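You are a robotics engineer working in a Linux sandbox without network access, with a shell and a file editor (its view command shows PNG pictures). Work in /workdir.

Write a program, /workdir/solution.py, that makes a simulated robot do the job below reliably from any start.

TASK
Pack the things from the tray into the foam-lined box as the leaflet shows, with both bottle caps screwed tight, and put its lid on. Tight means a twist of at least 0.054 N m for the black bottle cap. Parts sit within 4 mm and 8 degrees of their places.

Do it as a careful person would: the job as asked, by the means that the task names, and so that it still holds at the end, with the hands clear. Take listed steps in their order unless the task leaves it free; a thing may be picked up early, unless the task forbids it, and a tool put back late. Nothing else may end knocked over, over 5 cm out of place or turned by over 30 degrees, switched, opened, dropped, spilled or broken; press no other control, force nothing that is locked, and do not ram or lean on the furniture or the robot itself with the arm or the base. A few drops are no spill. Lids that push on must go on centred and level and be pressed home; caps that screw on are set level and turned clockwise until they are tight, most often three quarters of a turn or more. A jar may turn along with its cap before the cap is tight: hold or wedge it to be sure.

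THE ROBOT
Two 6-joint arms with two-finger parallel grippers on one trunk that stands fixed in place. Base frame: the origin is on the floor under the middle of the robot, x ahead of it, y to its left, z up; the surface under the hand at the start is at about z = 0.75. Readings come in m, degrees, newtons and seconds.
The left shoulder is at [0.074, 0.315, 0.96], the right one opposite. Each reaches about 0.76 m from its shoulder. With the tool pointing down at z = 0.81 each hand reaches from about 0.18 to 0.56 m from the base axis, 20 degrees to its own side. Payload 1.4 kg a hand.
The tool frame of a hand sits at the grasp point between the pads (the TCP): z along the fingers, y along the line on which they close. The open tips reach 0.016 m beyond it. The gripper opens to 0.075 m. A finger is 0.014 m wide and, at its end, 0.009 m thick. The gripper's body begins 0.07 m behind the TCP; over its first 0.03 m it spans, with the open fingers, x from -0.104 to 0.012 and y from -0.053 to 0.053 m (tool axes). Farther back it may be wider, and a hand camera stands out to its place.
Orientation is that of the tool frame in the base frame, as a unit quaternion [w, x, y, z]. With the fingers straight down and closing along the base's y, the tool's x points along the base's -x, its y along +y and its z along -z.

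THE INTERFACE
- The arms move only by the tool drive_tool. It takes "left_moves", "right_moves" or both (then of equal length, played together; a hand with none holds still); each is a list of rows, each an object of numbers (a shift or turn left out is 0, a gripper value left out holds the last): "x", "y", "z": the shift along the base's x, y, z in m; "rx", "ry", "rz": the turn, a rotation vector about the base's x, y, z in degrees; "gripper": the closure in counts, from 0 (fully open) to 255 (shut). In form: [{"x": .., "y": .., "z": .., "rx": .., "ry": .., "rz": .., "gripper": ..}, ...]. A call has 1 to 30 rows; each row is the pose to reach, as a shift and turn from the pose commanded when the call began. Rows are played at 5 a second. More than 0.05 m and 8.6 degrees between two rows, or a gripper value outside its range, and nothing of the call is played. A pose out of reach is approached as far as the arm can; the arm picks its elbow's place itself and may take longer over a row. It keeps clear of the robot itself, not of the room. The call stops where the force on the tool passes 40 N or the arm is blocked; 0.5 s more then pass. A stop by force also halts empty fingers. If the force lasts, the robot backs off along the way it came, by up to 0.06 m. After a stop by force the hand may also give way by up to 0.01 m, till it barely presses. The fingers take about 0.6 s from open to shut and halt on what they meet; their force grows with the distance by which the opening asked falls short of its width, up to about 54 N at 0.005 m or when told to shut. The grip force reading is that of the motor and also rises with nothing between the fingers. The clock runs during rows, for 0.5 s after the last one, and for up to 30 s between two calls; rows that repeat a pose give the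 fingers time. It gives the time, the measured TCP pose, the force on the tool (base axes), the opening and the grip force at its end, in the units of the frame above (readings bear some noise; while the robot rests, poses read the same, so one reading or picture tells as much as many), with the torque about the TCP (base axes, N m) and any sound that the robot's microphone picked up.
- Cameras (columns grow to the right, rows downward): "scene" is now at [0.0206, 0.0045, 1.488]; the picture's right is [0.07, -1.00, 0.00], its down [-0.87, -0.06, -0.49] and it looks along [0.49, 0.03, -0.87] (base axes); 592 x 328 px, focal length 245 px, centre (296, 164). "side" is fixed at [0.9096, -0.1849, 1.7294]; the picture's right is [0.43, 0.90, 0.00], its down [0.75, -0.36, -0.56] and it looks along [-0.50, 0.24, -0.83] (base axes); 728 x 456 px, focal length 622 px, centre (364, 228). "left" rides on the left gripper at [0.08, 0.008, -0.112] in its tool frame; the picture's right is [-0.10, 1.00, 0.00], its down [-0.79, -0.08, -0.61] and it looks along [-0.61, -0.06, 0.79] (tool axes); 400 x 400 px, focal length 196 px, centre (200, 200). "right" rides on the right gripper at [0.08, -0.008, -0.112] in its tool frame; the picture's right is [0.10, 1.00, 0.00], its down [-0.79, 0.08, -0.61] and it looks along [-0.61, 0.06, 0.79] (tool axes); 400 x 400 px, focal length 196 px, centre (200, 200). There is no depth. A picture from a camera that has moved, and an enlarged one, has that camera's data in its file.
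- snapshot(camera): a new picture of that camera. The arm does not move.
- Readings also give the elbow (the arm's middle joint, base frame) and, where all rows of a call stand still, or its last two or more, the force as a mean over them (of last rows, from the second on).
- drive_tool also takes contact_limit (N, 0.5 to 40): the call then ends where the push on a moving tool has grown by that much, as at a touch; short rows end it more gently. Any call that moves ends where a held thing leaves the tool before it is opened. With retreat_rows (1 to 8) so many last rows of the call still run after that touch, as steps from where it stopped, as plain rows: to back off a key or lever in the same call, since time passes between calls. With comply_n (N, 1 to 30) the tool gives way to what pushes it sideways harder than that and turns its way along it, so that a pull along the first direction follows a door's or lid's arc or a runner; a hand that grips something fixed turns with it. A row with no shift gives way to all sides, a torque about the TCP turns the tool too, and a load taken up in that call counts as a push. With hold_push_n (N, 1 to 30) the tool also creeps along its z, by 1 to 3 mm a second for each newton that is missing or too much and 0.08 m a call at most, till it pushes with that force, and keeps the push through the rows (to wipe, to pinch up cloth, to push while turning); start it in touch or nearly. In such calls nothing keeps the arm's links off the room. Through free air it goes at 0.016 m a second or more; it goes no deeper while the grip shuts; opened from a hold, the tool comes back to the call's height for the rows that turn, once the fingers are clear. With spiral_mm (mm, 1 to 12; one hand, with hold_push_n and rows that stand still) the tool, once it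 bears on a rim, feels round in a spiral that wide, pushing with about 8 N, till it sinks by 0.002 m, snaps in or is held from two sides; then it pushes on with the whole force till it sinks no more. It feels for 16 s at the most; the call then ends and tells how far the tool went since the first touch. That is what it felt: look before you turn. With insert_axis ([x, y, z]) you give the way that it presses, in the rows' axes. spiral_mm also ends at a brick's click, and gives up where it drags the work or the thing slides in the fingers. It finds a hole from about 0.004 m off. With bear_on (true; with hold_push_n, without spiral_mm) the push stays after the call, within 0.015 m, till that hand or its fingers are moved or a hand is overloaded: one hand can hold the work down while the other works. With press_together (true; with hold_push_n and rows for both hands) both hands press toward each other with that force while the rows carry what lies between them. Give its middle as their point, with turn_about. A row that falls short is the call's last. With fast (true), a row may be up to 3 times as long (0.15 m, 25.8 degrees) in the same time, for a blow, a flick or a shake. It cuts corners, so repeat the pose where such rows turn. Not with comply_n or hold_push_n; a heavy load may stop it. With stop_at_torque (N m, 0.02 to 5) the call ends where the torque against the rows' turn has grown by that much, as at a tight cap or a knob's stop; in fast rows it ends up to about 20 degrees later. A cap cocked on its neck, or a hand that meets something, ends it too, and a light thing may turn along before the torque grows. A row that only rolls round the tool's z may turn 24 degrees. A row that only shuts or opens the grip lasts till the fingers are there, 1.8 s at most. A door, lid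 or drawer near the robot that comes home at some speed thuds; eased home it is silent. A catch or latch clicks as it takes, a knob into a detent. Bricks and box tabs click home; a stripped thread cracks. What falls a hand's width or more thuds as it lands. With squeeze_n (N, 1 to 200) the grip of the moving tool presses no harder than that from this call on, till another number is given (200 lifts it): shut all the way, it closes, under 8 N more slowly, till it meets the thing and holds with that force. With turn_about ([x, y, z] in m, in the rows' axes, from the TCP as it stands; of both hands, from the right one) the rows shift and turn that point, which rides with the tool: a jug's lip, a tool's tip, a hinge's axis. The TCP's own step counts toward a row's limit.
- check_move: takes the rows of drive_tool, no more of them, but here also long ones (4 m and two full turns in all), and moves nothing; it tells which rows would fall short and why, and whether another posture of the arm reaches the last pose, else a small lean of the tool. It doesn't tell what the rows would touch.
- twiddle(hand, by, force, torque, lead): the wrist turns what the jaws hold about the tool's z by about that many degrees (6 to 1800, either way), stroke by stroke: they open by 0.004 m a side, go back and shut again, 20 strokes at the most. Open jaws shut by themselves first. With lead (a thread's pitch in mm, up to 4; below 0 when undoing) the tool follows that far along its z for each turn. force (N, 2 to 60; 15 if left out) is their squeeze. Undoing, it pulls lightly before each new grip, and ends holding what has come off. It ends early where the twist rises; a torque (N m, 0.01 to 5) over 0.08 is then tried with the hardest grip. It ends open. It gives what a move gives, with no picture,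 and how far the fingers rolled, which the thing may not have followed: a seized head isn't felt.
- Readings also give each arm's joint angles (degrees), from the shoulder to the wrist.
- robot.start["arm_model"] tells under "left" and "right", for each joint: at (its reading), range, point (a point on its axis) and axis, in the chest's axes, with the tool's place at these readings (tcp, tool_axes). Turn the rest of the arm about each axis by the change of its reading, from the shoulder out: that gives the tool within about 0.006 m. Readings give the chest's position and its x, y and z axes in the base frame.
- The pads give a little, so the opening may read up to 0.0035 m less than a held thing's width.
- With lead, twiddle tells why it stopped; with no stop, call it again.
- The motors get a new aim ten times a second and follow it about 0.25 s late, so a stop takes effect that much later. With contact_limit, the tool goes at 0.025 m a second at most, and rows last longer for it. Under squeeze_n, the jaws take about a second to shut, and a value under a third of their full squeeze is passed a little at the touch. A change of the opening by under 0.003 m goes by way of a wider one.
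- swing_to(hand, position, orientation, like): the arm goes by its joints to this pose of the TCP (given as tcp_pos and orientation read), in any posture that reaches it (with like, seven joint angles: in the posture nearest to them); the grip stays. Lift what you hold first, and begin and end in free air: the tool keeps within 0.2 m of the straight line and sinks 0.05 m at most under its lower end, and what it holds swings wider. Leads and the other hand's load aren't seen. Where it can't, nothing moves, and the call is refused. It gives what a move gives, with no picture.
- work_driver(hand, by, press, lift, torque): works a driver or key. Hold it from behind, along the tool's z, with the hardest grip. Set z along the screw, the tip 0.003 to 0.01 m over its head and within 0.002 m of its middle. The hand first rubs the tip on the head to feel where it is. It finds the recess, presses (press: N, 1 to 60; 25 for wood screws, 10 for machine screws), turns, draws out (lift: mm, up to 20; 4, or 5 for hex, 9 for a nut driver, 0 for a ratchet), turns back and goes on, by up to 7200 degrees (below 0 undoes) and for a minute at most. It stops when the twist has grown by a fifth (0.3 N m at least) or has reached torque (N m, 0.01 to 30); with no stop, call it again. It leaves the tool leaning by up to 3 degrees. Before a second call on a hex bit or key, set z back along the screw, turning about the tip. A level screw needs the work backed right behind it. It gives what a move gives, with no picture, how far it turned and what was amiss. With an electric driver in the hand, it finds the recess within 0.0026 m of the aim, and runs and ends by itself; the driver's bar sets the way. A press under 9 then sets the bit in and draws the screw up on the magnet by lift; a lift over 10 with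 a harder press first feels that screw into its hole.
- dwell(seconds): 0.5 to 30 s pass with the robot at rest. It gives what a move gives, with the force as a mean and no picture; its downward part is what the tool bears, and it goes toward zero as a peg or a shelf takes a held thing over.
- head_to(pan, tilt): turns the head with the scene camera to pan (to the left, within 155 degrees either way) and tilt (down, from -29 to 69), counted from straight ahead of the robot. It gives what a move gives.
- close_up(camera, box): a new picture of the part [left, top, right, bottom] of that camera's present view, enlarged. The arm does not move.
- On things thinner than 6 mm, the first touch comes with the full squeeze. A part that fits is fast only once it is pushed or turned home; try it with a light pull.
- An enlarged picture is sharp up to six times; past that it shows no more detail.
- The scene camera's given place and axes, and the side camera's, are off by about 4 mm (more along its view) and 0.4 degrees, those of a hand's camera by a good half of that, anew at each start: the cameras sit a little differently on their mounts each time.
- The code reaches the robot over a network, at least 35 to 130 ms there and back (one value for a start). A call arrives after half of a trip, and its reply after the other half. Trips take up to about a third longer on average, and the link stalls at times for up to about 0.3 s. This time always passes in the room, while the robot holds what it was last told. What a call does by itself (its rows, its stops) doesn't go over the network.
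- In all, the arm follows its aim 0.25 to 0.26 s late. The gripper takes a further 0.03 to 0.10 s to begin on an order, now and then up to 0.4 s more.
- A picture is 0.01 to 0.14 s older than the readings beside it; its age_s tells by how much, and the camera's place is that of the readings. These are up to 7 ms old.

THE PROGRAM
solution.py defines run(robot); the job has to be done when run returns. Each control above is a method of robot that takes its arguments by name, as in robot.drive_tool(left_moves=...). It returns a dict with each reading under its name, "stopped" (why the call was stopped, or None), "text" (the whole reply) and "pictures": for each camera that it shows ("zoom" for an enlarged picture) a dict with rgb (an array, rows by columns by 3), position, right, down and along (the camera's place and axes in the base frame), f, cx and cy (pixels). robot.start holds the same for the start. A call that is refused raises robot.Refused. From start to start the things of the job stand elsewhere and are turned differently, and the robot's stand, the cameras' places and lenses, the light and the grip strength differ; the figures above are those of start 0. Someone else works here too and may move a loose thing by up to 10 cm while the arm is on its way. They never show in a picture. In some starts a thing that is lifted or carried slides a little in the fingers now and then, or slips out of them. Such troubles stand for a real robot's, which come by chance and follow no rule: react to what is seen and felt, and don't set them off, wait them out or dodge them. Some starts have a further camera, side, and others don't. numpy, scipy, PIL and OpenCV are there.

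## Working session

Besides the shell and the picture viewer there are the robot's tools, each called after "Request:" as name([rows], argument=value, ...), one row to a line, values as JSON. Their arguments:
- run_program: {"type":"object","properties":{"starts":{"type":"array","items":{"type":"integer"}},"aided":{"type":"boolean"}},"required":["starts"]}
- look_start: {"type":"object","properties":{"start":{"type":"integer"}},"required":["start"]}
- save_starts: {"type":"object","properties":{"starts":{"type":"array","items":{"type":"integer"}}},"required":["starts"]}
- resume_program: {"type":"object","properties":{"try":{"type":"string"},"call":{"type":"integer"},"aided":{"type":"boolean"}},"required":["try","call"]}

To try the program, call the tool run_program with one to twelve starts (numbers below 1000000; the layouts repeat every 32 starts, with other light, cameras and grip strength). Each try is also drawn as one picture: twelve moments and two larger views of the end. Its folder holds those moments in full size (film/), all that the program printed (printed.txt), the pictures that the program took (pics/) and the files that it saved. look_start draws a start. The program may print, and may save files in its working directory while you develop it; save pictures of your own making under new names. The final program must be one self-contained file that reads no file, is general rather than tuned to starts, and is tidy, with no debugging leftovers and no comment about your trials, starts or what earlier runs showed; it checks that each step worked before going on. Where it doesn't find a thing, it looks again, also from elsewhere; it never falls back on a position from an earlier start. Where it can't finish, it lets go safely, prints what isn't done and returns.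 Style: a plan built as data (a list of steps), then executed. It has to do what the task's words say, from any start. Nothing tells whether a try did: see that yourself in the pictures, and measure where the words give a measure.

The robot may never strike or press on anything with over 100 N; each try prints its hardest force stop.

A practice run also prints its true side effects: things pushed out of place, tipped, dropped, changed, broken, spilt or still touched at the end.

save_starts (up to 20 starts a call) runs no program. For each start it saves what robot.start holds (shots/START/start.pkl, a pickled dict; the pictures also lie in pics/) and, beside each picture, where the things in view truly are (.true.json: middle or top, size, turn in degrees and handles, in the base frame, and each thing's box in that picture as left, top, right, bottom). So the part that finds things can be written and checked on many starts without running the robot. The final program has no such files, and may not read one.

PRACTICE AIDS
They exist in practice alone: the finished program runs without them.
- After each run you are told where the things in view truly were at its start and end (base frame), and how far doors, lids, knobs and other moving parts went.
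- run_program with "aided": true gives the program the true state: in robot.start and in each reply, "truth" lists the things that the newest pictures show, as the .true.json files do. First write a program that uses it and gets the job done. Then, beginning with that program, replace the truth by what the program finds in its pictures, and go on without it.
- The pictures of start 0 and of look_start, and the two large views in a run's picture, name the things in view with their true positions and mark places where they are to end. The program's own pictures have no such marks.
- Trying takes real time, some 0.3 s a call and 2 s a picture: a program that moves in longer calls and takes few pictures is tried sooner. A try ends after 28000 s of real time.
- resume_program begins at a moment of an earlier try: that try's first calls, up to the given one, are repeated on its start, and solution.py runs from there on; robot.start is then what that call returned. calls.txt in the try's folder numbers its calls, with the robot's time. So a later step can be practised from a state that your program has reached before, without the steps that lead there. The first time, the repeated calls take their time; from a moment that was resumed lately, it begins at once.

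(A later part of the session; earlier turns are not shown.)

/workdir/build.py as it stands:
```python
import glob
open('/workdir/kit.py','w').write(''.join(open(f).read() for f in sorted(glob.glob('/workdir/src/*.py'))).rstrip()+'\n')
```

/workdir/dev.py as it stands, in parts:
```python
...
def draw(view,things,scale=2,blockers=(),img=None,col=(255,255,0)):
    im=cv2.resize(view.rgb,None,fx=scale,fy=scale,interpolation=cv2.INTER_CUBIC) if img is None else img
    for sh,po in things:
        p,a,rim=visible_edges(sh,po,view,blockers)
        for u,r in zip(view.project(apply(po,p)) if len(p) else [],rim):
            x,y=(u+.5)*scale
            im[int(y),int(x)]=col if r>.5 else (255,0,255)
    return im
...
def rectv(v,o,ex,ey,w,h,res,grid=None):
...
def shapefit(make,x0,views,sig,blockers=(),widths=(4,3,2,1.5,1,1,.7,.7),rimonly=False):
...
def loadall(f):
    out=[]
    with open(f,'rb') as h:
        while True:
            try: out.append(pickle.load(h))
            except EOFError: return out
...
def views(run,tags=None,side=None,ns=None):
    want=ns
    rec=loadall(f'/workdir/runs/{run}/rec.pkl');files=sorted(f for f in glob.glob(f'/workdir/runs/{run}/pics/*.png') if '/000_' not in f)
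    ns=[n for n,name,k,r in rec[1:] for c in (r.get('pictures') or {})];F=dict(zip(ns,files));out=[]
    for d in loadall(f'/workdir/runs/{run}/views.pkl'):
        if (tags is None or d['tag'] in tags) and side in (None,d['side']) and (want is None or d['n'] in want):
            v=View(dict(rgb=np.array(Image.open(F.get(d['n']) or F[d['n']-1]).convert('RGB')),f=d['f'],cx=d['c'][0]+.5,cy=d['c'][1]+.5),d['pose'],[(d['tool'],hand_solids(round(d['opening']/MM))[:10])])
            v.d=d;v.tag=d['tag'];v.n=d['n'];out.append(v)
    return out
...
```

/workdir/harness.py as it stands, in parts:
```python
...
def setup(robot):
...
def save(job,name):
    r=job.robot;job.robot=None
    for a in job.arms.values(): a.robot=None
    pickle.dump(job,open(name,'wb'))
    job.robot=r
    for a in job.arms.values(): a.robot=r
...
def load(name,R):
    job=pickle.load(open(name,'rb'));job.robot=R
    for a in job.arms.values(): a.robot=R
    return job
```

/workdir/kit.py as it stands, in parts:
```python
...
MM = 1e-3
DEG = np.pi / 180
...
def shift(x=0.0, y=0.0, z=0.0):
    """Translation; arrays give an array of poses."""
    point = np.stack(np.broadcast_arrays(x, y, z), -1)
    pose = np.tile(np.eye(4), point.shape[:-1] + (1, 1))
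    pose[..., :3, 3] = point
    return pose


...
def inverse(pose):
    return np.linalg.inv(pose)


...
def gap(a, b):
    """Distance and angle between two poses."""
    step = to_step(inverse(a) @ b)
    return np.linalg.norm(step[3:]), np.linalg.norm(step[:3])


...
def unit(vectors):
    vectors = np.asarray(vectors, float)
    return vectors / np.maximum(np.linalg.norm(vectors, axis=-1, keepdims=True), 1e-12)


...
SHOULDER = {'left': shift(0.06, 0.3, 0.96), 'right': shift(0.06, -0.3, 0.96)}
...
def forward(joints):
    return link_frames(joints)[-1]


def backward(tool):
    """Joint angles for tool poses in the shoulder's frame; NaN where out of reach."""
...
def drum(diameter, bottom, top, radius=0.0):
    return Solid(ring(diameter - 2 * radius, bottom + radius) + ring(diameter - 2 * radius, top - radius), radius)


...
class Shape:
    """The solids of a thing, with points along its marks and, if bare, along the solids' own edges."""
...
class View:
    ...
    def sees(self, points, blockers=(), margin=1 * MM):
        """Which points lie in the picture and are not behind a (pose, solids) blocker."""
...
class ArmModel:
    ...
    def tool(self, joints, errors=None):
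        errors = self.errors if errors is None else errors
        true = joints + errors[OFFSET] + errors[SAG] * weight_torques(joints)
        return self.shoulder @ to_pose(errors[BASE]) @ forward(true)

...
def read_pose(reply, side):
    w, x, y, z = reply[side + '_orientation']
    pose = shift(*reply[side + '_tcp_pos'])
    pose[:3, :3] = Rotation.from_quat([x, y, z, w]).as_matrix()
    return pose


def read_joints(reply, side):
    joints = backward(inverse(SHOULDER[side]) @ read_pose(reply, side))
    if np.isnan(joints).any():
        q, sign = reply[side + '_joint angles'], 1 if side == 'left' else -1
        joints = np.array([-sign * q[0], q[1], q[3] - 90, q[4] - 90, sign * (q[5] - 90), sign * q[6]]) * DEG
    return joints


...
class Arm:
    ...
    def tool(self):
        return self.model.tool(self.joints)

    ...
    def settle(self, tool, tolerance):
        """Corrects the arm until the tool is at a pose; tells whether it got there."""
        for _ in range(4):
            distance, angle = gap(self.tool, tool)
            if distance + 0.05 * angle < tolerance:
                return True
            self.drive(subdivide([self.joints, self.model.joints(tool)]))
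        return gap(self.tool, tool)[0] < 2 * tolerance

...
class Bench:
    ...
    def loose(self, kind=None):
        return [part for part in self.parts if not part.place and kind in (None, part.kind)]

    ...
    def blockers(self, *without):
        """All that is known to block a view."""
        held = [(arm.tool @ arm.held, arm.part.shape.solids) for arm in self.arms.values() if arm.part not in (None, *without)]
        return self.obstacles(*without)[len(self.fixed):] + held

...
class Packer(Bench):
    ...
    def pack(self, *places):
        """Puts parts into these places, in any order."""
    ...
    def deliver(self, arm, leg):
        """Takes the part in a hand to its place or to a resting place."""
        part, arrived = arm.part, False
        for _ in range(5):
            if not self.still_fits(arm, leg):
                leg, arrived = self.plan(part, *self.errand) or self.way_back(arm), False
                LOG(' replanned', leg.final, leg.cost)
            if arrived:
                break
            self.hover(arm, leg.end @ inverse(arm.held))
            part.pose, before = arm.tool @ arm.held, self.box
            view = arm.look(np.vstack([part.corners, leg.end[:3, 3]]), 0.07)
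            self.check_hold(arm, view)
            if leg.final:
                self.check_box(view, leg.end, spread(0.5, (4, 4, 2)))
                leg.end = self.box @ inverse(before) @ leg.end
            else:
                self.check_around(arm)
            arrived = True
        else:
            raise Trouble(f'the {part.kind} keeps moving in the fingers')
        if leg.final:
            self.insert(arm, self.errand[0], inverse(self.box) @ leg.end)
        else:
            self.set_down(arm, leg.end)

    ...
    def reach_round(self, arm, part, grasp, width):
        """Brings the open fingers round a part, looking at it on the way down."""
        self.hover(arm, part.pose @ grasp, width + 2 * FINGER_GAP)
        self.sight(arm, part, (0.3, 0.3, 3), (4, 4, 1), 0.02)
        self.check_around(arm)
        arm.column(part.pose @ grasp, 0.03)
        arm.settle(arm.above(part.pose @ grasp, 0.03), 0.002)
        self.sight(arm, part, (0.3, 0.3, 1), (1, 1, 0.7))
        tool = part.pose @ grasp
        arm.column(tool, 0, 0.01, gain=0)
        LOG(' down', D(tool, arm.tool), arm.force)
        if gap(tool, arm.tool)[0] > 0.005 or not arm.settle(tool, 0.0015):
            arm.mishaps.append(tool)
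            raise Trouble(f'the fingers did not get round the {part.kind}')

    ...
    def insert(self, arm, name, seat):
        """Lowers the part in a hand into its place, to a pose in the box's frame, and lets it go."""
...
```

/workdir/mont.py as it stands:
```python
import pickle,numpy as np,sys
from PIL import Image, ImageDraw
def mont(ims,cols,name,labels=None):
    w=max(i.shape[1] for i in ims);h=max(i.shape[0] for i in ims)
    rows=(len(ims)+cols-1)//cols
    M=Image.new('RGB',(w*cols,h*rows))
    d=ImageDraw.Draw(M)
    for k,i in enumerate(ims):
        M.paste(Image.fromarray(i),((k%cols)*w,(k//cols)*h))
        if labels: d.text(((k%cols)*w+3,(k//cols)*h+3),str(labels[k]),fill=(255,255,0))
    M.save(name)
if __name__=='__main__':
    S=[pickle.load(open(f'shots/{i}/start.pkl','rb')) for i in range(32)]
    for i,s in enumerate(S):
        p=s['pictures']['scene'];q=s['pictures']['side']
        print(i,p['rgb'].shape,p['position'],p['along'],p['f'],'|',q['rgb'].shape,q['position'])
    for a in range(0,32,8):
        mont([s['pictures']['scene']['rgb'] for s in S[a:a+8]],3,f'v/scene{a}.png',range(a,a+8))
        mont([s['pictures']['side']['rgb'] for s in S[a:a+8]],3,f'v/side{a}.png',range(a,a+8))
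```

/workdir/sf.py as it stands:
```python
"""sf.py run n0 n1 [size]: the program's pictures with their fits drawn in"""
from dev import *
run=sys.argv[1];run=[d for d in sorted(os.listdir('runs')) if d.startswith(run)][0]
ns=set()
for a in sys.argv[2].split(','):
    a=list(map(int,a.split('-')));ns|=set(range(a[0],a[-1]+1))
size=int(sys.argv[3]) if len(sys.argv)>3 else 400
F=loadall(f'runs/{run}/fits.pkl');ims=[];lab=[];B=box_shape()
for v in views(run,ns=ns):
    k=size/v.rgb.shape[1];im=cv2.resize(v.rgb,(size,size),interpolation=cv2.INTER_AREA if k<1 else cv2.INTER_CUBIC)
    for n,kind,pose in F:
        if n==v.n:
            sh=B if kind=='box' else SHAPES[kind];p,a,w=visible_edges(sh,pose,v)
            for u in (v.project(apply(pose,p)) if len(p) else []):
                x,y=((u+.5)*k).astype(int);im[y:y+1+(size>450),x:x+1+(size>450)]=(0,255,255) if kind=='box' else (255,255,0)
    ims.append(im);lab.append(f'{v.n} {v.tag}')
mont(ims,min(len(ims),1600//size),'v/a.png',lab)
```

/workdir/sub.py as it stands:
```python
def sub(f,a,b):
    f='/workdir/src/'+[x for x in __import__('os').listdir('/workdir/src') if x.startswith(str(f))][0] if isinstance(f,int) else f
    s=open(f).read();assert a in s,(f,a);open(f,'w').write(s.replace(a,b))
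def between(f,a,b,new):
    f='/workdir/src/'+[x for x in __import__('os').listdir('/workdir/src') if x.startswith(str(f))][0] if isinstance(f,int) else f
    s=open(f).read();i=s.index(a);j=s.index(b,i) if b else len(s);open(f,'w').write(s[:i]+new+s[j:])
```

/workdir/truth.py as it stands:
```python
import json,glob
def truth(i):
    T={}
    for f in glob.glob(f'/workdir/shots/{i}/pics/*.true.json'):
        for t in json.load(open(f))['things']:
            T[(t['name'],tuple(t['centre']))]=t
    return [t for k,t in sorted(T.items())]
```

```bash
cd /workdir; cat > t33.py <<'EOF'
from dev import *
rec=loadall('runs/018_start67/rec.pkl');r0=loadall('runs/017_start67/rec.pkl')
aim=inverse(SHOULDER['left'])@read_pose(r0[0][3],'left')
def step(aim,w):
    p=aim.copy();p[:3,:3]=Rotation.from_rotvec([w['rx'],w['ry'],w['rz']],degrees=True).as_matrix()@p[:3,:3];p[:3,3]+=[w['x'],w['y'],w['z']];return p
for n,name,k,r in r0[1:72]:
    if 'left_moves' in k: aim=step(aim,k['left_moves'][-1])
prev=rec[0][3]
for n,name,k,r in rec[1:]:
    aim=step(aim,k['left_moves'][-1]);q=read_joints(r,'left');d=(q-read_joints(prev,'left'))/DEG;prev=r
    if 65<n<98 or 136<n<164 or 201<n<216: print(n,len(k['left_moves']),'dq',d[:4].round(1),'lag',((backward(aim)-q)/DEG)[:4].round(2),'mm',((forward(q)-aim)[:3,3]/MM).round(1),'F',r['left_ft_force'])
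EOF
python t33.py
```

```text
66 2 dq [-0.   0.6 -0.7  0.7] lag [ 0.21  0.26 -0.22  0.32] mm [ 0.1 -1.3  1.2] F [-2.0, -0.5, -0.1]
67 4 dq [-0.2  5.  -0.5 -0.7] lag [-0.05  0.26 -0.21  0.39] mm [ 1.  -0.3  1.8] F [-1.2, 0.1, 0.0]
68 1 dq [-0.2  0.3 -1.   0.8] lag [-0.12 -0.12 -0.12  0.42] mm [ 1.   0.5 -1.3] F [-6.1, -0.2, -1.1]
69 4 dq [ 0.1 -1.4  9.7 -8.1] lag [-0.07 -0.73  0.56 -0.27] mm [-0.2  0.  -3.7] F [1.4, 0.4, 0.3]
70 5 dq [ 0.3 -3.5 -8.2  8.1] lag [ 0.17 -0.94  0.48 -0.33] mm [-0.5 -0.7 -6.6] F [1.8, 0.5, 0.3]
71 3 dq [-0.2  4.6 -0.5 -0.6] lag [-0.04 -0.45  0.28 -0.02] mm [ 0.4 -0.3 -2.4] F [-5.8, 1.3, -0.1]
72 1 dq [-0.1  0.5 -2.5  1.2] lag [-0.16 -0.92  1.81 -0.48] mm [3.  0.2 0.8] F [-5.7, 0.1, -1.5]
73 1 dq [ 0.1 -0.1  1.1 -0.2] lag [-0.14 -1.68  2.55 -1.27] mm [ 1.7  0.2 -2.9] F [3.6, -1.9, 1.3]
74 5 dq [-0.1 -2.1 10.9 -8.9] lag [ 0.04 -0.95  1.2  -0.61] mm [ 0.8 -0.8 -2.8] F [2.4, -0.9, 0.4]
75 5 dq [ 0.3 -4.3 -7.5  7.9] lag [ 0.24 -0.53  0.83 -0.7 ] mm [-0.8 -0.9 -1.6] F [2.3, 0.0, 0.7]
76 4 dq [ 0.   5.8 -1.9 -0. ] lag [-0.09 -0.13  0.76 -0.44] mm [0.8 0.4 2.5] F [0.2, 0.7, -0.1]
77 4 dq [-0.2 -0.7  8.4 -7.8] lag [-0.24 -1.08  1.15 -0.42] mm [ 1.5  1.2 -3.8] F [4.9, -0.8, 0.6]
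78 5 dq [-0.  -4.4 -6.3  6.7] lag [ 0.23 -0.54 -0.61  0.8 ] mm [ 0.4 -1.5 -7.7] F [2.8, 0.4, 0.7]
79 3 dq [-0.2  5.2 -4.1  1.9] lag [ 0.08 -0.17  1.56 -0.28] mm [ 3.  -1.6  6.2] F [-0.6, -0.4, 1.2]
80 1 dq [0.1 0.9 0.2 0.3] lag [ 0.13 -0.99  2.19 -0.88] mm [ 1.9 -2.1  1.6] F [-5.3, 0.6, -0.7]
81 1 dq [ 0.2 -0.5  1.1 -0.8] lag [ 0.08 -1.61  1.74 -0.6 ] mm [ 1.3 -0.9 -6.2] F [-2.5, 0.0, -0.7]
82 1 dq [ 0.1 -0.6 -0.8  0.5] lag [ 0.05 -1.26  2.45 -1.15] mm [ 2.  -0.3 -0. ] F [-5.1, 1.7, -0.6]
83 1 dq [-0.2  0.4  0.5 -0.3] lag [ 0.08 -1.01  2.49 -1.18] mm [ 2.5 -0.6  2.4] F [2.0, -0.1, 1.2]
84 6 dq [-0.  -2.2 11.8 -9.5] lag [-0.09 -0.4  -0.34  0.38] mm [-0.   1.2 -5.2] F [1.7, 0.2, 0.6]
85 5 dq [ 0.2 -2.6 -9.7  9.1] lag [ 0.15 -1.81  1.71 -1.01] mm [ 0.2 -0.7 -8.5] F [2.4, 0.5, 0.4]
86 3 dq [-0.1  4.1 -1.7  0.2] lag [ 0.02 -0.86  2.36 -1.37] mm [ 1.1 -1.3  3.6] F [-3.2, 0.3, -0.5]
87 1 dq [-0.1  0.   0.4 -0.7] lag [-0.05 -0.49  1.71 -0.72] mm [ 2.1 -0.2  3.8] F [3.9, -0.6, 0.7]
88 1 dq [-0.1  0.   2.  -0.6] lag [-0.08 -0.12 -0.84  0.74] mm [-0.   0.6 -4.7] F [-4.1, 1.3, -0.2]
89 1 dq [ 0.1  0.2 -1.9  0.9] lag [-0.09  0.07 -0.66  0.68] mm [ 0.5  0.7 -2.3] F [6.5, -1.2, 0.9]
90 6 dq [-0.1 -1.7  9.4 -8.1] lag [ 0.06 -0.04 -0.28  0.36] mm [-0.1 -0.5 -1.6] F [1.5, -0.7, 0.4]
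91 5 dq [ 0.4 -3.6 -8.2  8.4] lag [ 0.22  0.05 -1.22  0.63] mm [-1.7 -1.3 -5.7] F [-0.5, -0.3, -0.5]
92 4 dq [-0.3  5.6 -1.1 -0.3] lag [ 0.02  0.37 -0.96  0.46] mm [-1.3 -0.6 -1. ] F [-0.1, -0.4, -0.3]
93 1 dq [-0.  -0.1 -1.3  0.8] lag [-0.13  0.56 -0.72  0.43] mm [0.  0.4 2.1] F [-5.4, 0.2, -0.4]
94 1 dq [ 0.  -0.3  2.  -1.3] lag [-0.2   0.89 -1.67  0.93] mm [-0.6  0.9  0.7] F [-5.2, 0.4, -0.4]
95 1 dq [-0.   0.5 -2.   1.3] lag [-0.17  0.71 -1.27  0.77] mm [-0.   0.5  1. ] F [-2.0, 0.5, -0.1]
96 1 dq [-0.   0.1  0.6 -0.6] lag [-0.15  0.39 -0.81  0.51] mm [0.1 0.1 0.4] F [1.6, 0.7, -0.2]
97 6 dq [-0.1 -1.4  9.1 -7.7] lag [-0.06 -0.3  -0.01 -0.03] mm [-0.5 -0.2 -2.4] F [-0.7, -0.1, -0.5]
137 2 dq [-0.1  0.3 -1.4  0.3] lag [ 0.03 -0.04  0.25 -0.23] mm [-0.1 -1.   0.9] F [-1.3, -0.1, -0.9]
138 4 dq [ -0.2  -0.4  10.5 -10.3] lag [-0.03 -0.6   0.46  0.06] mm [ 1.7 -0.2 -2.4] F [0.9, 0.3, 0.9]
139 1 dq [ 0.  -0.  -0.8  1.4] lag [ 0.1  -0.74  0.71 -0.3 ] mm [ 1.3 -1.4 -2.3] F [-1.5, 0.2, -1.3]
140 1 dq [ 0.2  0.   0.7 -0.8] lag [ 0.02 -0.81  0.83 -0.36] mm [ 1.4 -0.6 -2.3] F [1.1, -0.4, 0.9]
141 4 dq [-0.   0.5  6.2 -6.4] lag [ 0.03 -0.04  0.13 -0.08] mm [ 0.2 -0.4  0.3] F [-4.9, -0.5, -0.6]
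142 5 dq [ -0.   -0.7 -15.3  15.5] lag [ 0.09  0.48 -0.79  0.77] mm [ 0.6 -0.6  0. ] F [-1.7, 1.2, -1.6]
143 3 dq [-0.1  0.2  9.3 -8.7] lag [ 0.12 -0.02 -0.09 -0.13] mm [-0.7 -0.9 -0.5] F [1.4, -0.4, 0.0]
144 1 dq [-0.1 -0.1 -0.2 -0.2] lag [ 0.23 -0.2  -0.62 -0.01] mm [-2.7 -1.7 -4.1] F [-3.5, -0.2, -0.6]
145 4 dq [ 0.2  0.1  5.8 -6.6] lag [ 0.2   0.56 -0.23  0.24] mm [ 0.9 -1.   2.9] F [0.3, 0.2, -0.1]
146 5 dq [ -0.   -0.4 -15.4  15.9] lag [ 0.31  1.03 -1.51  0.88] mm [-1.3 -2.2  1.1] F [-3.3, 0.8, 0.2]
147 4 dq [ 0.1  0.6  8.8 -9. ] lag [ 0.2  -0.26  0.2  -0.05] mm [ 0.3 -1.3 -1.1] F [0.4, 0.1, 0.7]
148 1 dq [-0.1 -0.   0.4 -0. ] lag [ 0.1  -0.59  0.32 -0.2 ] mm [-0.2 -1.  -2.9] F [-0.6, 0.1, -0.5]
149 4 dq [-0.1  0.2  6.2 -7. ] lag [ 0.01  0.33 -0.05  0.3 ] mm [ 1.6 -0.3  2.2] F [-1.2, 0.5, 0.4]
150 5 dq [ -0.1  -0.2 -16.   16.3] lag [ 0.11  0.42 -0.45  0.34] mm [-0.  -1.   1.2] F [-2.7, -0.8, -0.9]
151 4 dq [ 0.1  0.4  9.4 -9.1] lag [ 0.23 -0.96  0.92 -0.63] mm [ 0.2 -1.4 -3.1] F [1.1, 0.6, 0.7]
152 1 dq [ 0.1 -1.1  1.1 -0.7] lag [ 0.34 -0.4   0.36 -0.23] mm [ 0.1 -1.7 -1.6] F [2.2, 0.3, 0.2]
153 6 dq [ 0.1  0.8  5.7 -6.5] lag [ 0.27  0.39 -0.    0.17] mm [ 1.4 -1.2  2.6] F [0.3, 0.6, 1.8]
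154 5 dq [  0.    0.1 -16.4  16.5] lag [0.16 0.13 0.12 0.03] mm [ 0.6 -0.7  1.3] F [-2.2, 0.6, -0.8]
155 4 dq [-0.  -0.7 11.1 -9.9] lag [-0.07 -0.18 -0.15 -0.2 ] mm [-1.9  0.4 -1.9] F [3.1, 0.3, 0.7]
156 1 dq [-0.1 -0.2  0.1 -0.2] lag [-0.21  0.34 -1.28  0.37] mm [-3.6  0.7 -2.7] F [-1.0, 0.1, -0.4]
157 1 dq [-0.2  0.2 -1.   0.3] lag [-0.12  0.55 -0.84  0.48] mm [-0.9  0.4  0.5] F [-1.2, 0.6, -0.8]
158 1 dq [ 0.1  0.2  0.2 -0.1] lag [-0.09  0.49 -0.5   0.61] mm [1.1 0.3 1.4] F [-0.9, 0.1, 0.2]
159 6 dq [-0.1  1.   4.8 -5.9] lag [ 0.12  0.14  0.52 -0.22] mm [ 1.8 -0.7  3.2] F [1.2, 0.2, 1.0]
160 5 dq [  0.2  -0.7 -13.9  15.2] lag [ 0.16  0.87 -2.09  0.99] mm [-3.  -1.2 -2.5] F [-1.7, 0.1, -1.0]
161 3 dq [ 0.1 -0.3  8.1 -8.9] lag [ 0.27 -0.17  0.19 -0.06] mm [ 0.5 -1.7 -0.6] F [2.0, -0.3, 1.0]
162 1 dq [-0.1 -0.1  1.2 -0.6] lag [ 0.37 -0.21 -0.32  0.37] mm [ 0.3 -2.6 -3. ] F [-2.8, -0.8, -0.5]
163 6 dq [ 0.2  1.1  5.  -5.4] lag [ 0.19 -0.04  0.15 -0.35] mm [-0.5 -1.6  0.4] F [0.0, 0.4, 1.1]
202 2 dq [-0.5 -0.1  0.1  0.3] lag [ 0.05 -0.3  -0.13  0.53] mm [ 1.5 -0.4 -2.3] F [0.5, -0.2, 0.0]
203 4 dq [ 0.2  1.6  7.  -8.8] lag [ 0.18  0.66 -0.25  0.12] mm [-0.3 -0.7  2.3] F [0.9, -0.4, 0.4]
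204 1 dq [ 0.3  0.8 -0.2 -0. ] lag [ 0.15  0.26 -0.64  0.06] mm [-3.  -0.5 -1.1] F [-1.1, -0.4, -0.1]
205 1 dq [-0.3 -0.2 -0.5 -0. ] lag [-0.02 -0.29 -0.28  0.04] mm [-1.8 -0.4 -2.6] F [1.9, 0.8, 0.6]
206 1 dq [ 0.  -0.3  0.9 -0.4] lag [-0.13 -0.07 -0.26  0.44] mm [ 0.2  0.  -1.6] F [-0.7, -0.5, -0.2]
207 4 dq [-0.2  2.1  4.2 -6. ] lag [ 0.01  0.82 -0.36  0.15] mm [-0.4 -0.9  2.5] F [0.3, 0.4, 0.6]
208 5 dq [  0.2  -3.5 -11.3  15.3] lag [ 0.15 -0.49 -0.85  0.76] mm [-1.2 -0.8 -6. ] F [-0.4, 0.3, 0.0]
209 3 dq [ 0.2  1.3  6.8 -8.9] lag [ 0.12  0.36 -0.2   0.31] mm [ 0.7 -0.   0.9] F [0.3, -0.4, 1.5]
210 1 dq [-0.1  0.5 -0.2  0.3] lag [-0.15  0.11 -0.02 -0.03] mm [0.  1.5 0.5] F [-0.4, 0.0, -0.5]
211 4 dq [-0.4  2.1  4.4 -6.9] lag [-0.03  0.15  0.01  0.08] mm [0.6 0.4 0.8] F [-0.4, 0.4, 0.7]
212 5 dq [  0.2  -3.9 -11.7  15.7] lag [ 0.24 -0.73 -0.13  0.32] mm [ 0.4 -1.  -4.2] F [0.4, 0.1, -0.3]
213 3 dq [ 0.2  1.8  6.9 -9.1] lag [ 0.18 -0.4   0.83 -0.05] mm [ 3.8 -1.1  1.1] F [-0.4, -0.3, -1.1]
214 1 dq [-0.1 -0.1  0.4 -0.1] lag [ 0.18 -1.08  0.83  0.07] mm [ 3.6 -1.1 -2.2] F [1.4, 0.8, 0.3]
215 4 dq [-0.1  1.9  4.2 -5.9] lag [ 0.19 -0.31  1.06 -0.64] mm [ 3.  -1.3  2.6] F [-0.1, -0.2, 0.1]
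```

```bash
cd /workdir; cat > e1.py <<'EOF'
from sub import *
sub(75,"if gap(tool, arm.tool)[0] > 0.005 or not arm.settle(tool, 0.0015):","if arm.tool[Z, 3] > tool[Z, 3] + 0.007 or not arm.settle(tool, 0.0015):")
sub(55,"for _ in range(4):\n            distance","for _ in range(5):\n            distance")
EOF
python e1.py; python build.py; cat > solution.py <<'EOF'
import sys
sys.path.insert(0,'/workdir')
from harness import *
def run(robot):
    R,LOG=setup(robot)
    try:
        job=load('/workdir/runs/017_start64/job1.pkl',R);R.tag='cap'
        try: job.pack('teal cap')
        finally: save(job,'job2.pkl');LOG('saved',2)
    except Exception:
        LOG(traceback.format_exc());print(traceback.format_exc()[-300:])
EOF
```

```text
(no output)
```

Request:
resume_program(try="017_start64", call=129)

```text
start 64: the program ran to its end; ended at 316 s after 74 calls; force stops 0; side effects: kit rinse cap is still touched; picture: runs/019_start64/film.png
truly, at the start (base frame, m): foam-lined travel box middle [0.38, 0.036, 0.795], turned -90.0 degrees; brown bath oil bottle middle [0.295, 0.238, 0.785], turned 89.0 degrees; teal mouthwash bottle middle [0.342, 0.413, 0.785], turned 140.0 degrees; blue travel battery middle [0.573, 0.435, 0.787], turned -90.0 degrees; blue travel battery middle [0.573, 0.295, 0.787], turned -90.0 degrees; pink soap carton middle [0.524, 0.235, 0.782], turned -162.0 degrees; black travel adaptor middle [0.499, 0.549, 0.781], turned 159.0 degrees; white mat heater middle [0.652, 0.357, 0.786], turned -157.0 degrees; orange cube charger middle [0.445, 0.33, 0.782], turned -90.0 degrees; white cable reel middle [0.505, 0.36, 0.784], turned -24.0 degrees; red cable reel middle [0.401, 0.465, 0.784], turned -5.0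 degrees; white shower gel tube middle [0.354, 0.253, 0.792], turned -157.0 degrees; green hand cream tube middle [0.531, 0.311, 0.792], turned -69.0 degrees; yellow plaster carton middle [0.33, 0.315, 0.779], turned -179.0 degrees; purple cotton bud carton middle [0.489, 0.447, 0.79], turned -107.0 degrees; beige thread carton middle [0.392, 0.378, 0.777], turned -1.0 degrees
truly, at the end (base frame, m): foam-lined travel box middle [0.38, 0.036, 0.795], turned -90.0 degrees; brown bath oil bottle middle [0.325, 0.055, 0.791], turned -91.0 degrees; teal mouthwash bottle middle [0.326, 0.018, 0.791], turned 90.0 degrees; blue travel battery middle [0.573, 0.435, 0.787], turned -90.0 degrees; blue travel battery middle [0.573, 0.295, 0.787], turned -90.0 degrees; pink soap carton middle [0.524, 0.235, 0.782], turned -162.0 degrees; black travel adaptor middle [0.499, 0.549, 0.781], turned 159.0 degrees; white mat heater middle [0.652, 0.357, 0.786], turned -157.0 degrees; orange cube charger middle [0.445, 0.33, 0.782], turned -90.0 degrees; white cable reel middle [0.505, 0.36, 0.784], turned -24.0 degrees; red cable reel middle [0.401, 0.465, 0.784], turned -5.0 degrees; white shower gel tube middle [0.354, 0.253, 0.792], turned -157.0 degrees; green hand cream tube middle [0.531, 0.311, 0.792], turned -69.0 degrees; yellow plaster carton middle [0.33, 0.476, 0.779], turned -105.0 degrees; purple cotton bud carton middle [0.489, 0.447, 0.79], turned -107.0 degrees; beige thread carton middle [0.392, 0.378, 0.777], turned -1.0 degrees
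deliver
    self.insert(arm, self.errand[0], inverse(self.box) @ leg.end)
    ~~~~~~~~~~~^^^^^^^^^^^^^^^^^^^^^^^^^^^^^^^^^^^^^^^^^^^^^^^^^^
  File "/workdir/kit.py", line 1791, in insert
    raise Trouble(f'the {part.kind} does not go into its place')
kit.Trouble: the cap does not go into its place
```

```bash
cd /workdir; cat runs/019*/log.txt | cut -c1-170; ls runs/019*/pics | head -3;  ls runs/019*/pics | wc -l; tail -3 runs/019*/calls.txt
```

```text
[0 0s 11c] plasters None left rest cost 4.0 slant 0 tilt 0 [ 0.  0. 40.] [0. 1. 0.]
[2 242s 11c]  sight 0.92 106 [-1.2 0.4 -0.0 | -0.0 0.0 -0.5]
[3 242s 11c]  around box 0.92 325
[5 243s 11c]  sight 0.87 87 [1.1 -0.0 -0.2 | 0.0 0.1 0.0]
[6 245s 11c]  down [0.7 0.1 0.1 | -0.1 0.3 -0.0] [-0.4 -0.1  0.9]
[7 245s 11c]  sight 0.9 106 [0.1 -0.1 -0.1 | 0.0 -0.1 0.1]
[8 246s 11c]  grip 0.0169 0.018000000000000002 [0.2 0.1 1.0 | -0.0 -0.2 0.2] [-0.5  0.1  1.4]
[11 250s 11c]  hold 0.9 0.91 66 [1.0 -0.1 0.2 | -0.2 -0.4 -0.1] [1.1 -0.1 0.2 | -0.2 -0.4 -0.1]
[11 250s 11c]  opening 0.0169
[13 253s 12c]  hold 0.85 0.91 85 [0.9 0.1 0.1 | 0.1 -0.3 0.0] [1.1 -0.1 -0.7 | 0.0 0.8 0.0]
[14 253s 12c]  around box 0.0 0
[17 258s 12c]  set down [0.3 -0.4 -1.2 | -0.3 -0.2 -0.1] [ 0.  -0.5  3.4]
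[21 262s 12c]  sight 0.93 88 [-1.5 0.1 -0.2 | 0.1 0.0 -0.2]
[21 262s 17c] cap teal cap left final cost 3.0 slant 0 tilt 0 [ 0.  0. 20.] [0. 1. 0.]
[23 270s 17c]  sight 0.79 30 [2.1 -0.4 0.2 | -0.0 0.0 -0.2]
[24 270s 18c]  around box 0.92 151
[26 272s 18c]  sight 0.69 32 [1.5 0.7 0.4 | -0.0 0.0 -0.0]
[27 274s 18c]  down [1.0 0.2 0.4 | -0.1 0.0 0.3] [-0.6  0.2  1. ]
[28 274s 18c]  sight 0.52 44 [0.0 -0.6 0.1 | 0.0 -0.0 -0.0]
[29 275s 18c]  grip 0.0198 0.019840874421552877 [-0.0 -0.0 0.8 | 0.0 0.0 0.0] [ 1.5  0.3 -0.2]
[32 278s 18c]  hold 0.55 0.6 30 [1.0 -0.8 0.6 | -0.2 -0.3 -0.0] [1.1 -0.2 0.9 | 0.0 -1.4 -0.0]
[32 278s 18c]  opening 0.0198
[34 282s 18c]  hold 0.62 0.81 27 [0.7 0.3 0.4 | 0.1 -0.1 0.0] [2.2 0.1 0.4 | -0.0 -4.5 0.0]
[34 282s 18c]  box 0.94 567 [-1.2 0.7 -0.1 | 0.0 -0.0 0.1]
[36 284s 18c]  hold 0.72 0.72 26 [-0.0 -0.5 -0.0 | -0.0 -0.0 -0.0] [0.5 0.0 -0.7 | 0.0 -1.6 -0.0]
[36 284s 18c]  box 0.88 83 [0.8 -0.4 0.4 | 0.0 0.0 -0.1]
[36 284s 18c]  at [-1.4 -0.7 10.6 | -0.4 -0.1 0.1]
[39 287s 18c]  in [1.1 0.9 -0.5 | 0.4 -0.2 0.1] [ 0.  -0.2  5.2]
[41 288s 19c]  hold 0.77 0.77 26 [-0.0 -0.5 -0.1 | -0.0 -0.0 -0.0] [-0.4 -0.2 0.6 | -0.2 -1.0 -0.0]
[41 288s 19c]  box 0.89 60 [-0.1 -0.6 -0.0 | -0.1 -0.1 0.0]
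[41 288s 19c]  at [-1.0 -0.1 2.8 | 0.0 0.5 -0.2]
[47 293s 19c]  in [0.1 -0.0 -0.4 | 0.2 -0.1 0.1] [ 1.1 -1.3  5.3]
[49 294s 19c]  hold 0.73 0.75 27 [0.0 -0.6 -0.1 | -0.1 -0.1 -0.0] [-0.4 -0.2 0.5 | -0.2 -0.8 -0.0]
[49 294s 19c]  box 0.9 58 [-0.6 0.0 0.2 | -0.1 -0.0 0.1]
[49 294s 19c]  at [-2.3 -2.3 1.5 | -0.4 0.6 0.0]
[56 301s 19c]  in [0.3 -0.2 -0.7 | -0.1 0.2 0.1] [ 0.3 -0.2  4.9]
[58 302s 19c]  hold 0.78 0.77 27 [-0.0 -0.5 -0.1 | -0.1 -0.0 -0.0] [0.6 0.0 -0.9 | -0.1 -1.4 0.0]
[58 302s 19c]  box 0.89 64 [0.5 -0.1 0.1 | -0.1 -0.0 -0.1]
[58 302s 19c]  at [-2.2 -1.4 2.5 | -0.3 0.6 0.0]
[65 308s 19c]  in [0.8 -0.2 -0.8 | 0.2 -0.2 -0.2] [ 0.  -0.3  5. ]
[67 309s 19c]  hold 0.72 0.71 27 [-0.0 -0.5 -0.1 | -0.0 -0.0 -0.0] [-0.3 -0.2 0.4 | -0.2 -0.9 -0.0]
[67 309s 19c]  box 0.9 66 [-0.5 0.3 -0.5 | 0.0 0.1 0.0]
[67 309s 19c]  at [-0.7 -0.8 4.9 | -0.3 0.1 0.0]
[69 312s 19c]  in [0.0 0.6 -0.2 | 0.1 -0.2 0.0] [ 0.4 -0.2  3.3]
[71 312s 19c]  hold 0.77 0.76 27 [-0.0 -0.5 -0.1 | -0.0 -0.0 -0.0] [-0.3 -0.2 0.6 | -0.2 -1.0 -0.0]
[71 312s 19c]  box 0.9 62 [-0.3 0.3 0.4 | 0.0 0.0 -0.0]
[71 312s 19c]  at [-1.4 -0.2 3.0 | -0.1 0.4 0.1]
[73 315s 19c]  in [0.8 -0.2 -0.5 | 0.4 0.0 -0.0] [ 0.1 -1.3  3.8]
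[74 316s 19c] saved 2
[74 316s 19c] Traceback (most recent call last):
  File "solution.py", line 8, in run
    try: job.pack('teal cap')
         ~~~~~~~~^^^^^^^^^^^^
  File "/workdir/kit.py", line 1664, in pack
    self.deliver(arm, leg)
    ~~~~~~~~~~~~^^^^^^^^^^
  File "/workdir/kit.py", line 1689, in deliver
    self.insert(arm, self.errand[0], inverse(self.box) @ leg.end)
    ~~~~~~~~~~~^^^^^^^^^^^^^^^^^^^^^^^^^^^^^^^^^^^^^^^^^^^^^^^^^^
  File "/workdir/kit.py", line 1791, in insert
    raise Trouble(f'the {part.kind} does not go into its place')
kit.Trouble: the cap does not go into its place

155_zoom.json
155_zoom.png
158_zoom.json
42
201 313.7 s drive_tool
202 314.9 s drive_tool
203 315.9 s drive_tool
```

```bash
cd /workdir; python sf.py 019 23,28,32,34,36,41 520
```

```text
(no output)
```

View /workdir/v/a.png

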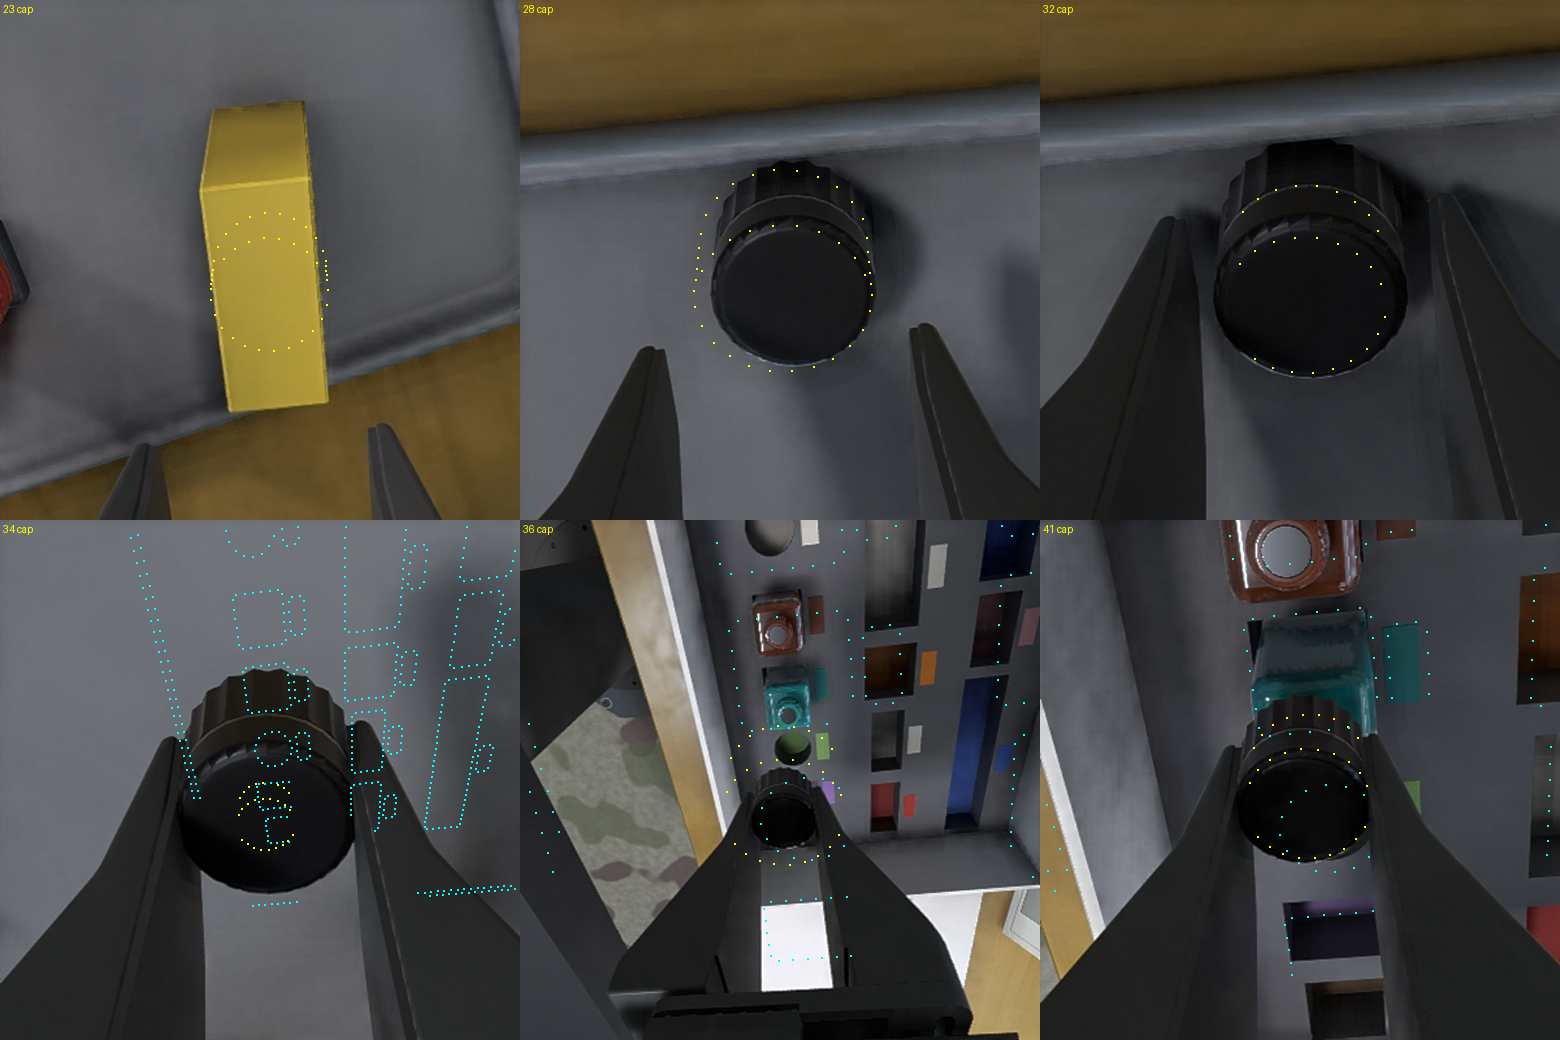

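```bash
cd /workdir; ls runs/019*/pics/*.png | xargs -n1 basename | tr '\n' ' '; cat runs/019*/pics/158_zoom.json | head -c 600; echo; grep -n "snap\|close" runs/019*/calls.txt | tail -24 | tr '\n' ' '
```

```text
155_zoom.png 158_zoom.png 159_left.png 161_zoom.png 163_zoom.png 167_zoom.png 169_zoom.png 170_left.png 178_zoom.png 181_zoom.png 182_left.png 184_zoom.png 186_zoom.png 190_zoom.png 192_zoom.png 194_zoom.png 200_zoom.png 208_zoom.png 218_zoom.png 227_zoom.png 231_zoom.png {"position": [0.2452, 0.3199, 0.9917], "right": [0.0679, 0.9974, 0.0252], "down": [0.7558, -0.0679, 0.6513], "along": [0.6512, -0.0252, -0.7585], "f": 910.3, "cx": 209.3, "cy": 497.7, "age_s": 0.02}
116:116 211.3 s close_up 119:119 218.3 s close_up 122:122 220.8 s close_up 129:129 228.4 s close_up 131:131 241.6 s close_up 132:132 241.7 s snapshot 134:134 243.5 s close_up 136:136 245.3 s close_up 140:140 249.6 s close_up 142:142 253.1 s close_up 143:143 253.3 s snapshot 150:150 261.6 s close_up 152:152 270.2 s close_up 153:153 270.3 s snapshot 155:155 272.1 s close_up 157:157 273.8 s close_up 161:161 278.1 s close_up 163:163 281.7 s close_up 165:165 283.7 s close_up 170:170 287.9 s close_up 178:178 294.4 s close_up 187:187 301.8 s close_up 196:196 309.2 s close_up 200:200 312.6 s close_up 
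```

```bash
cd /workdir; python - <<'EOF'
from sub import *
sub('/workdir/dev.py',"F=dict(zip(ns,files))","F=dict(zip(ns[::-1],files[::-1]))")
EOF
cat > t34.py <<'EOF'
from dev import *
run='019_start64';F=loadall(f'runs/{run}/fits.pkl');vs=views(run,ns={23,26,28});pose=[p for n,k,p in F if n==28][0]
sv=[v for v in views('017_start64',tags=['survey'])]
def make(x): return Shape([drum(x[3],0,x[4],x[5])],spacing=1),shift(pose[0,3]+x[0]*MM,pose[1,3]+x[1]*MM,.754+x[2]*MM)
for h in (13,16,18):
    print(shapefit(make,[0,0,0,20,h,.7],vs,[2,2,.3,1,3,.3],rimonly=True,widths=(5,4,3,2,1.5,1,1,.7,.7)))
x=shapefit(make,[0,0,0,20,16,.7],vs,[2,2,.3,1,3,.3],rimonly=True,widths=(5,4,3,2,1.5,1,1,.7,.7))[0]
ims=[]
for v in vs:
    v.rgb=(255*(v.rgb/255.)**.55).astype(np.uint8);ims.append(cv2.resize(draw(v,[make(x)],2),(530,530),interpolation=cv2.INTER_AREA))
mont(ims,3,'v/a.png')
EOF
python t34.py
```

```text
(array([ 1.115,  0.071,  0.044, 20.827, 11.566,  0.757]), array([0.196, 0.041, 0.285, 0.106, 0.477, 0.285]), np.float64(0.4210741249476262))
(array([-0.556,  0.295,  0.063, 20.119, 14.957,  0.78 ]), array([0.164, 0.037, 0.28 , 0.092, 0.438, 0.281]), np.float64(0.4504876624182848))
(array([-0.652,  0.297,  0.038, 19.928, 15.29 ,  0.772]), array([0.164, 0.038, 0.28 , 0.093, 0.438, 0.281]), np.float64(0.43698930846290435))
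```

View /workdir/v/a.png

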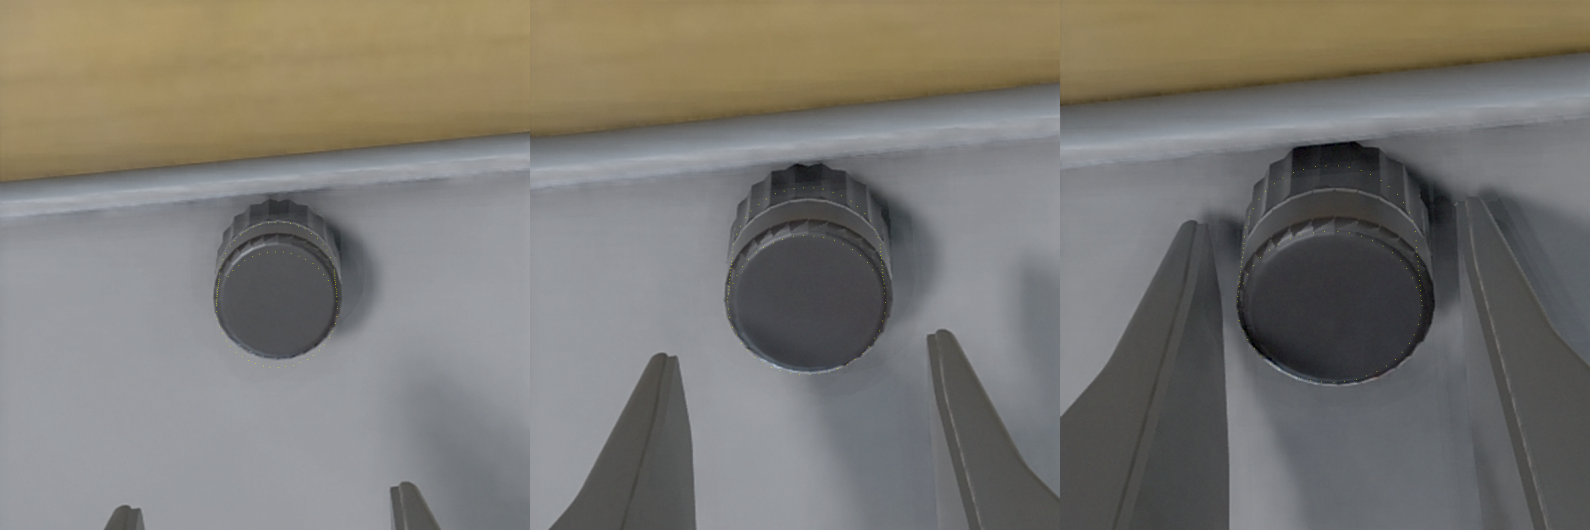

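```bash
cd /workdir; cat > t34.py <<'EOF'
from dev import *
import harness
run='019_start64';F=loadall(f'runs/{run}/fits.pkl');vs=views(run,ns={23,26,28});pose=[p for n,k,p in F if n==28][0]
sv=[v for v in views('017_start64',tags=['survey'])];job=harness.load('runs/017_start64/job0.pkl',None)
B=job.blockers(*job.loose('cap'))
def make(x): return Shape([drum(x[3],0,x[4],x[5])],spacing=1),shift(pose[0,3]+x[0]*MM,pose[1,3]+x[1]*MM,.754+x[2]*MM)
for h,x0 in ((17,0),(20,0),(20,-2),(22,-2)):
    print(shapefit(make,[x0,0,0,20,h,.7],vs,[2,2,.3,1,3,.3],rimonly=True,widths=(5,4,3,2,1.5,1,1,.7,.7)))
x=shapefit(make,[0,0,0,20,20,.7],vs,[2,2,.3,1,3,.3],rimonly=True,widths=(5,4,3,2,1.5,1,1,.7,.7))[0]
ims=[]
for v in vs:
    v.rgb=(255*(v.rgb/255.)**.55).astype(np.uint8);ims.append(cv2.resize(draw(v,[make(x)],2),(530,530),interpolation=cv2.INTER_AREA))
c=make(x)[1][:3,3]+[0,0,.008]
for v in sv:
    if v.sees(c[None],B)[0]:
        d=v.pose[:3,3]-c;ex=unit(np.cross([0,0,1],d));ey=unit(np.cross(ex,d));print(np.linalg.norm(d),np.arcsin(unit(d)[2])/DEG)
        v.rgb=(255*(v.rgb/255.)**.55).astype(np.uint8);ims.append(rectv(v,c,ex,ey,530,530,1e-4,.005))
mont(ims[:6],3,'v/a.png')
EOF
python t34.py
```

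```text
(array([-0.602,  0.3  ,  0.047, 20.017, 15.121,  0.768]), array([0.164, 0.037, 0.28 , 0.092, 0.437, 0.28 ]), np.float64(0.447907948400292))
(array([-0.714,  0.281,  0.031, 19.852, 15.53 ,  0.802]), array([0.166, 0.038, 0.281, 0.093, 0.439, 0.281]), np.float64(0.4299643334366316))
(array([-3.842,  1.067,  0.206, 20.413, 19.496,  0.892]), array([0.147, 0.031, 0.266, 0.076, 0.419, 0.268]), np.float64(0.5324220119067568))
(array([-3.886,  1.077,  0.193, 20.345, 19.649,  0.907]), array([0.145, 0.031, 0.265, 0.075, 0.417, 0.267]), np.float64(0.5365192371611588))
0.32624205206703427 57.44912271076628
0.32338189870567724 52.356733934046666
0.421864476739549 42.27605018745921
0.42568303633334775 41.17367322719518
```

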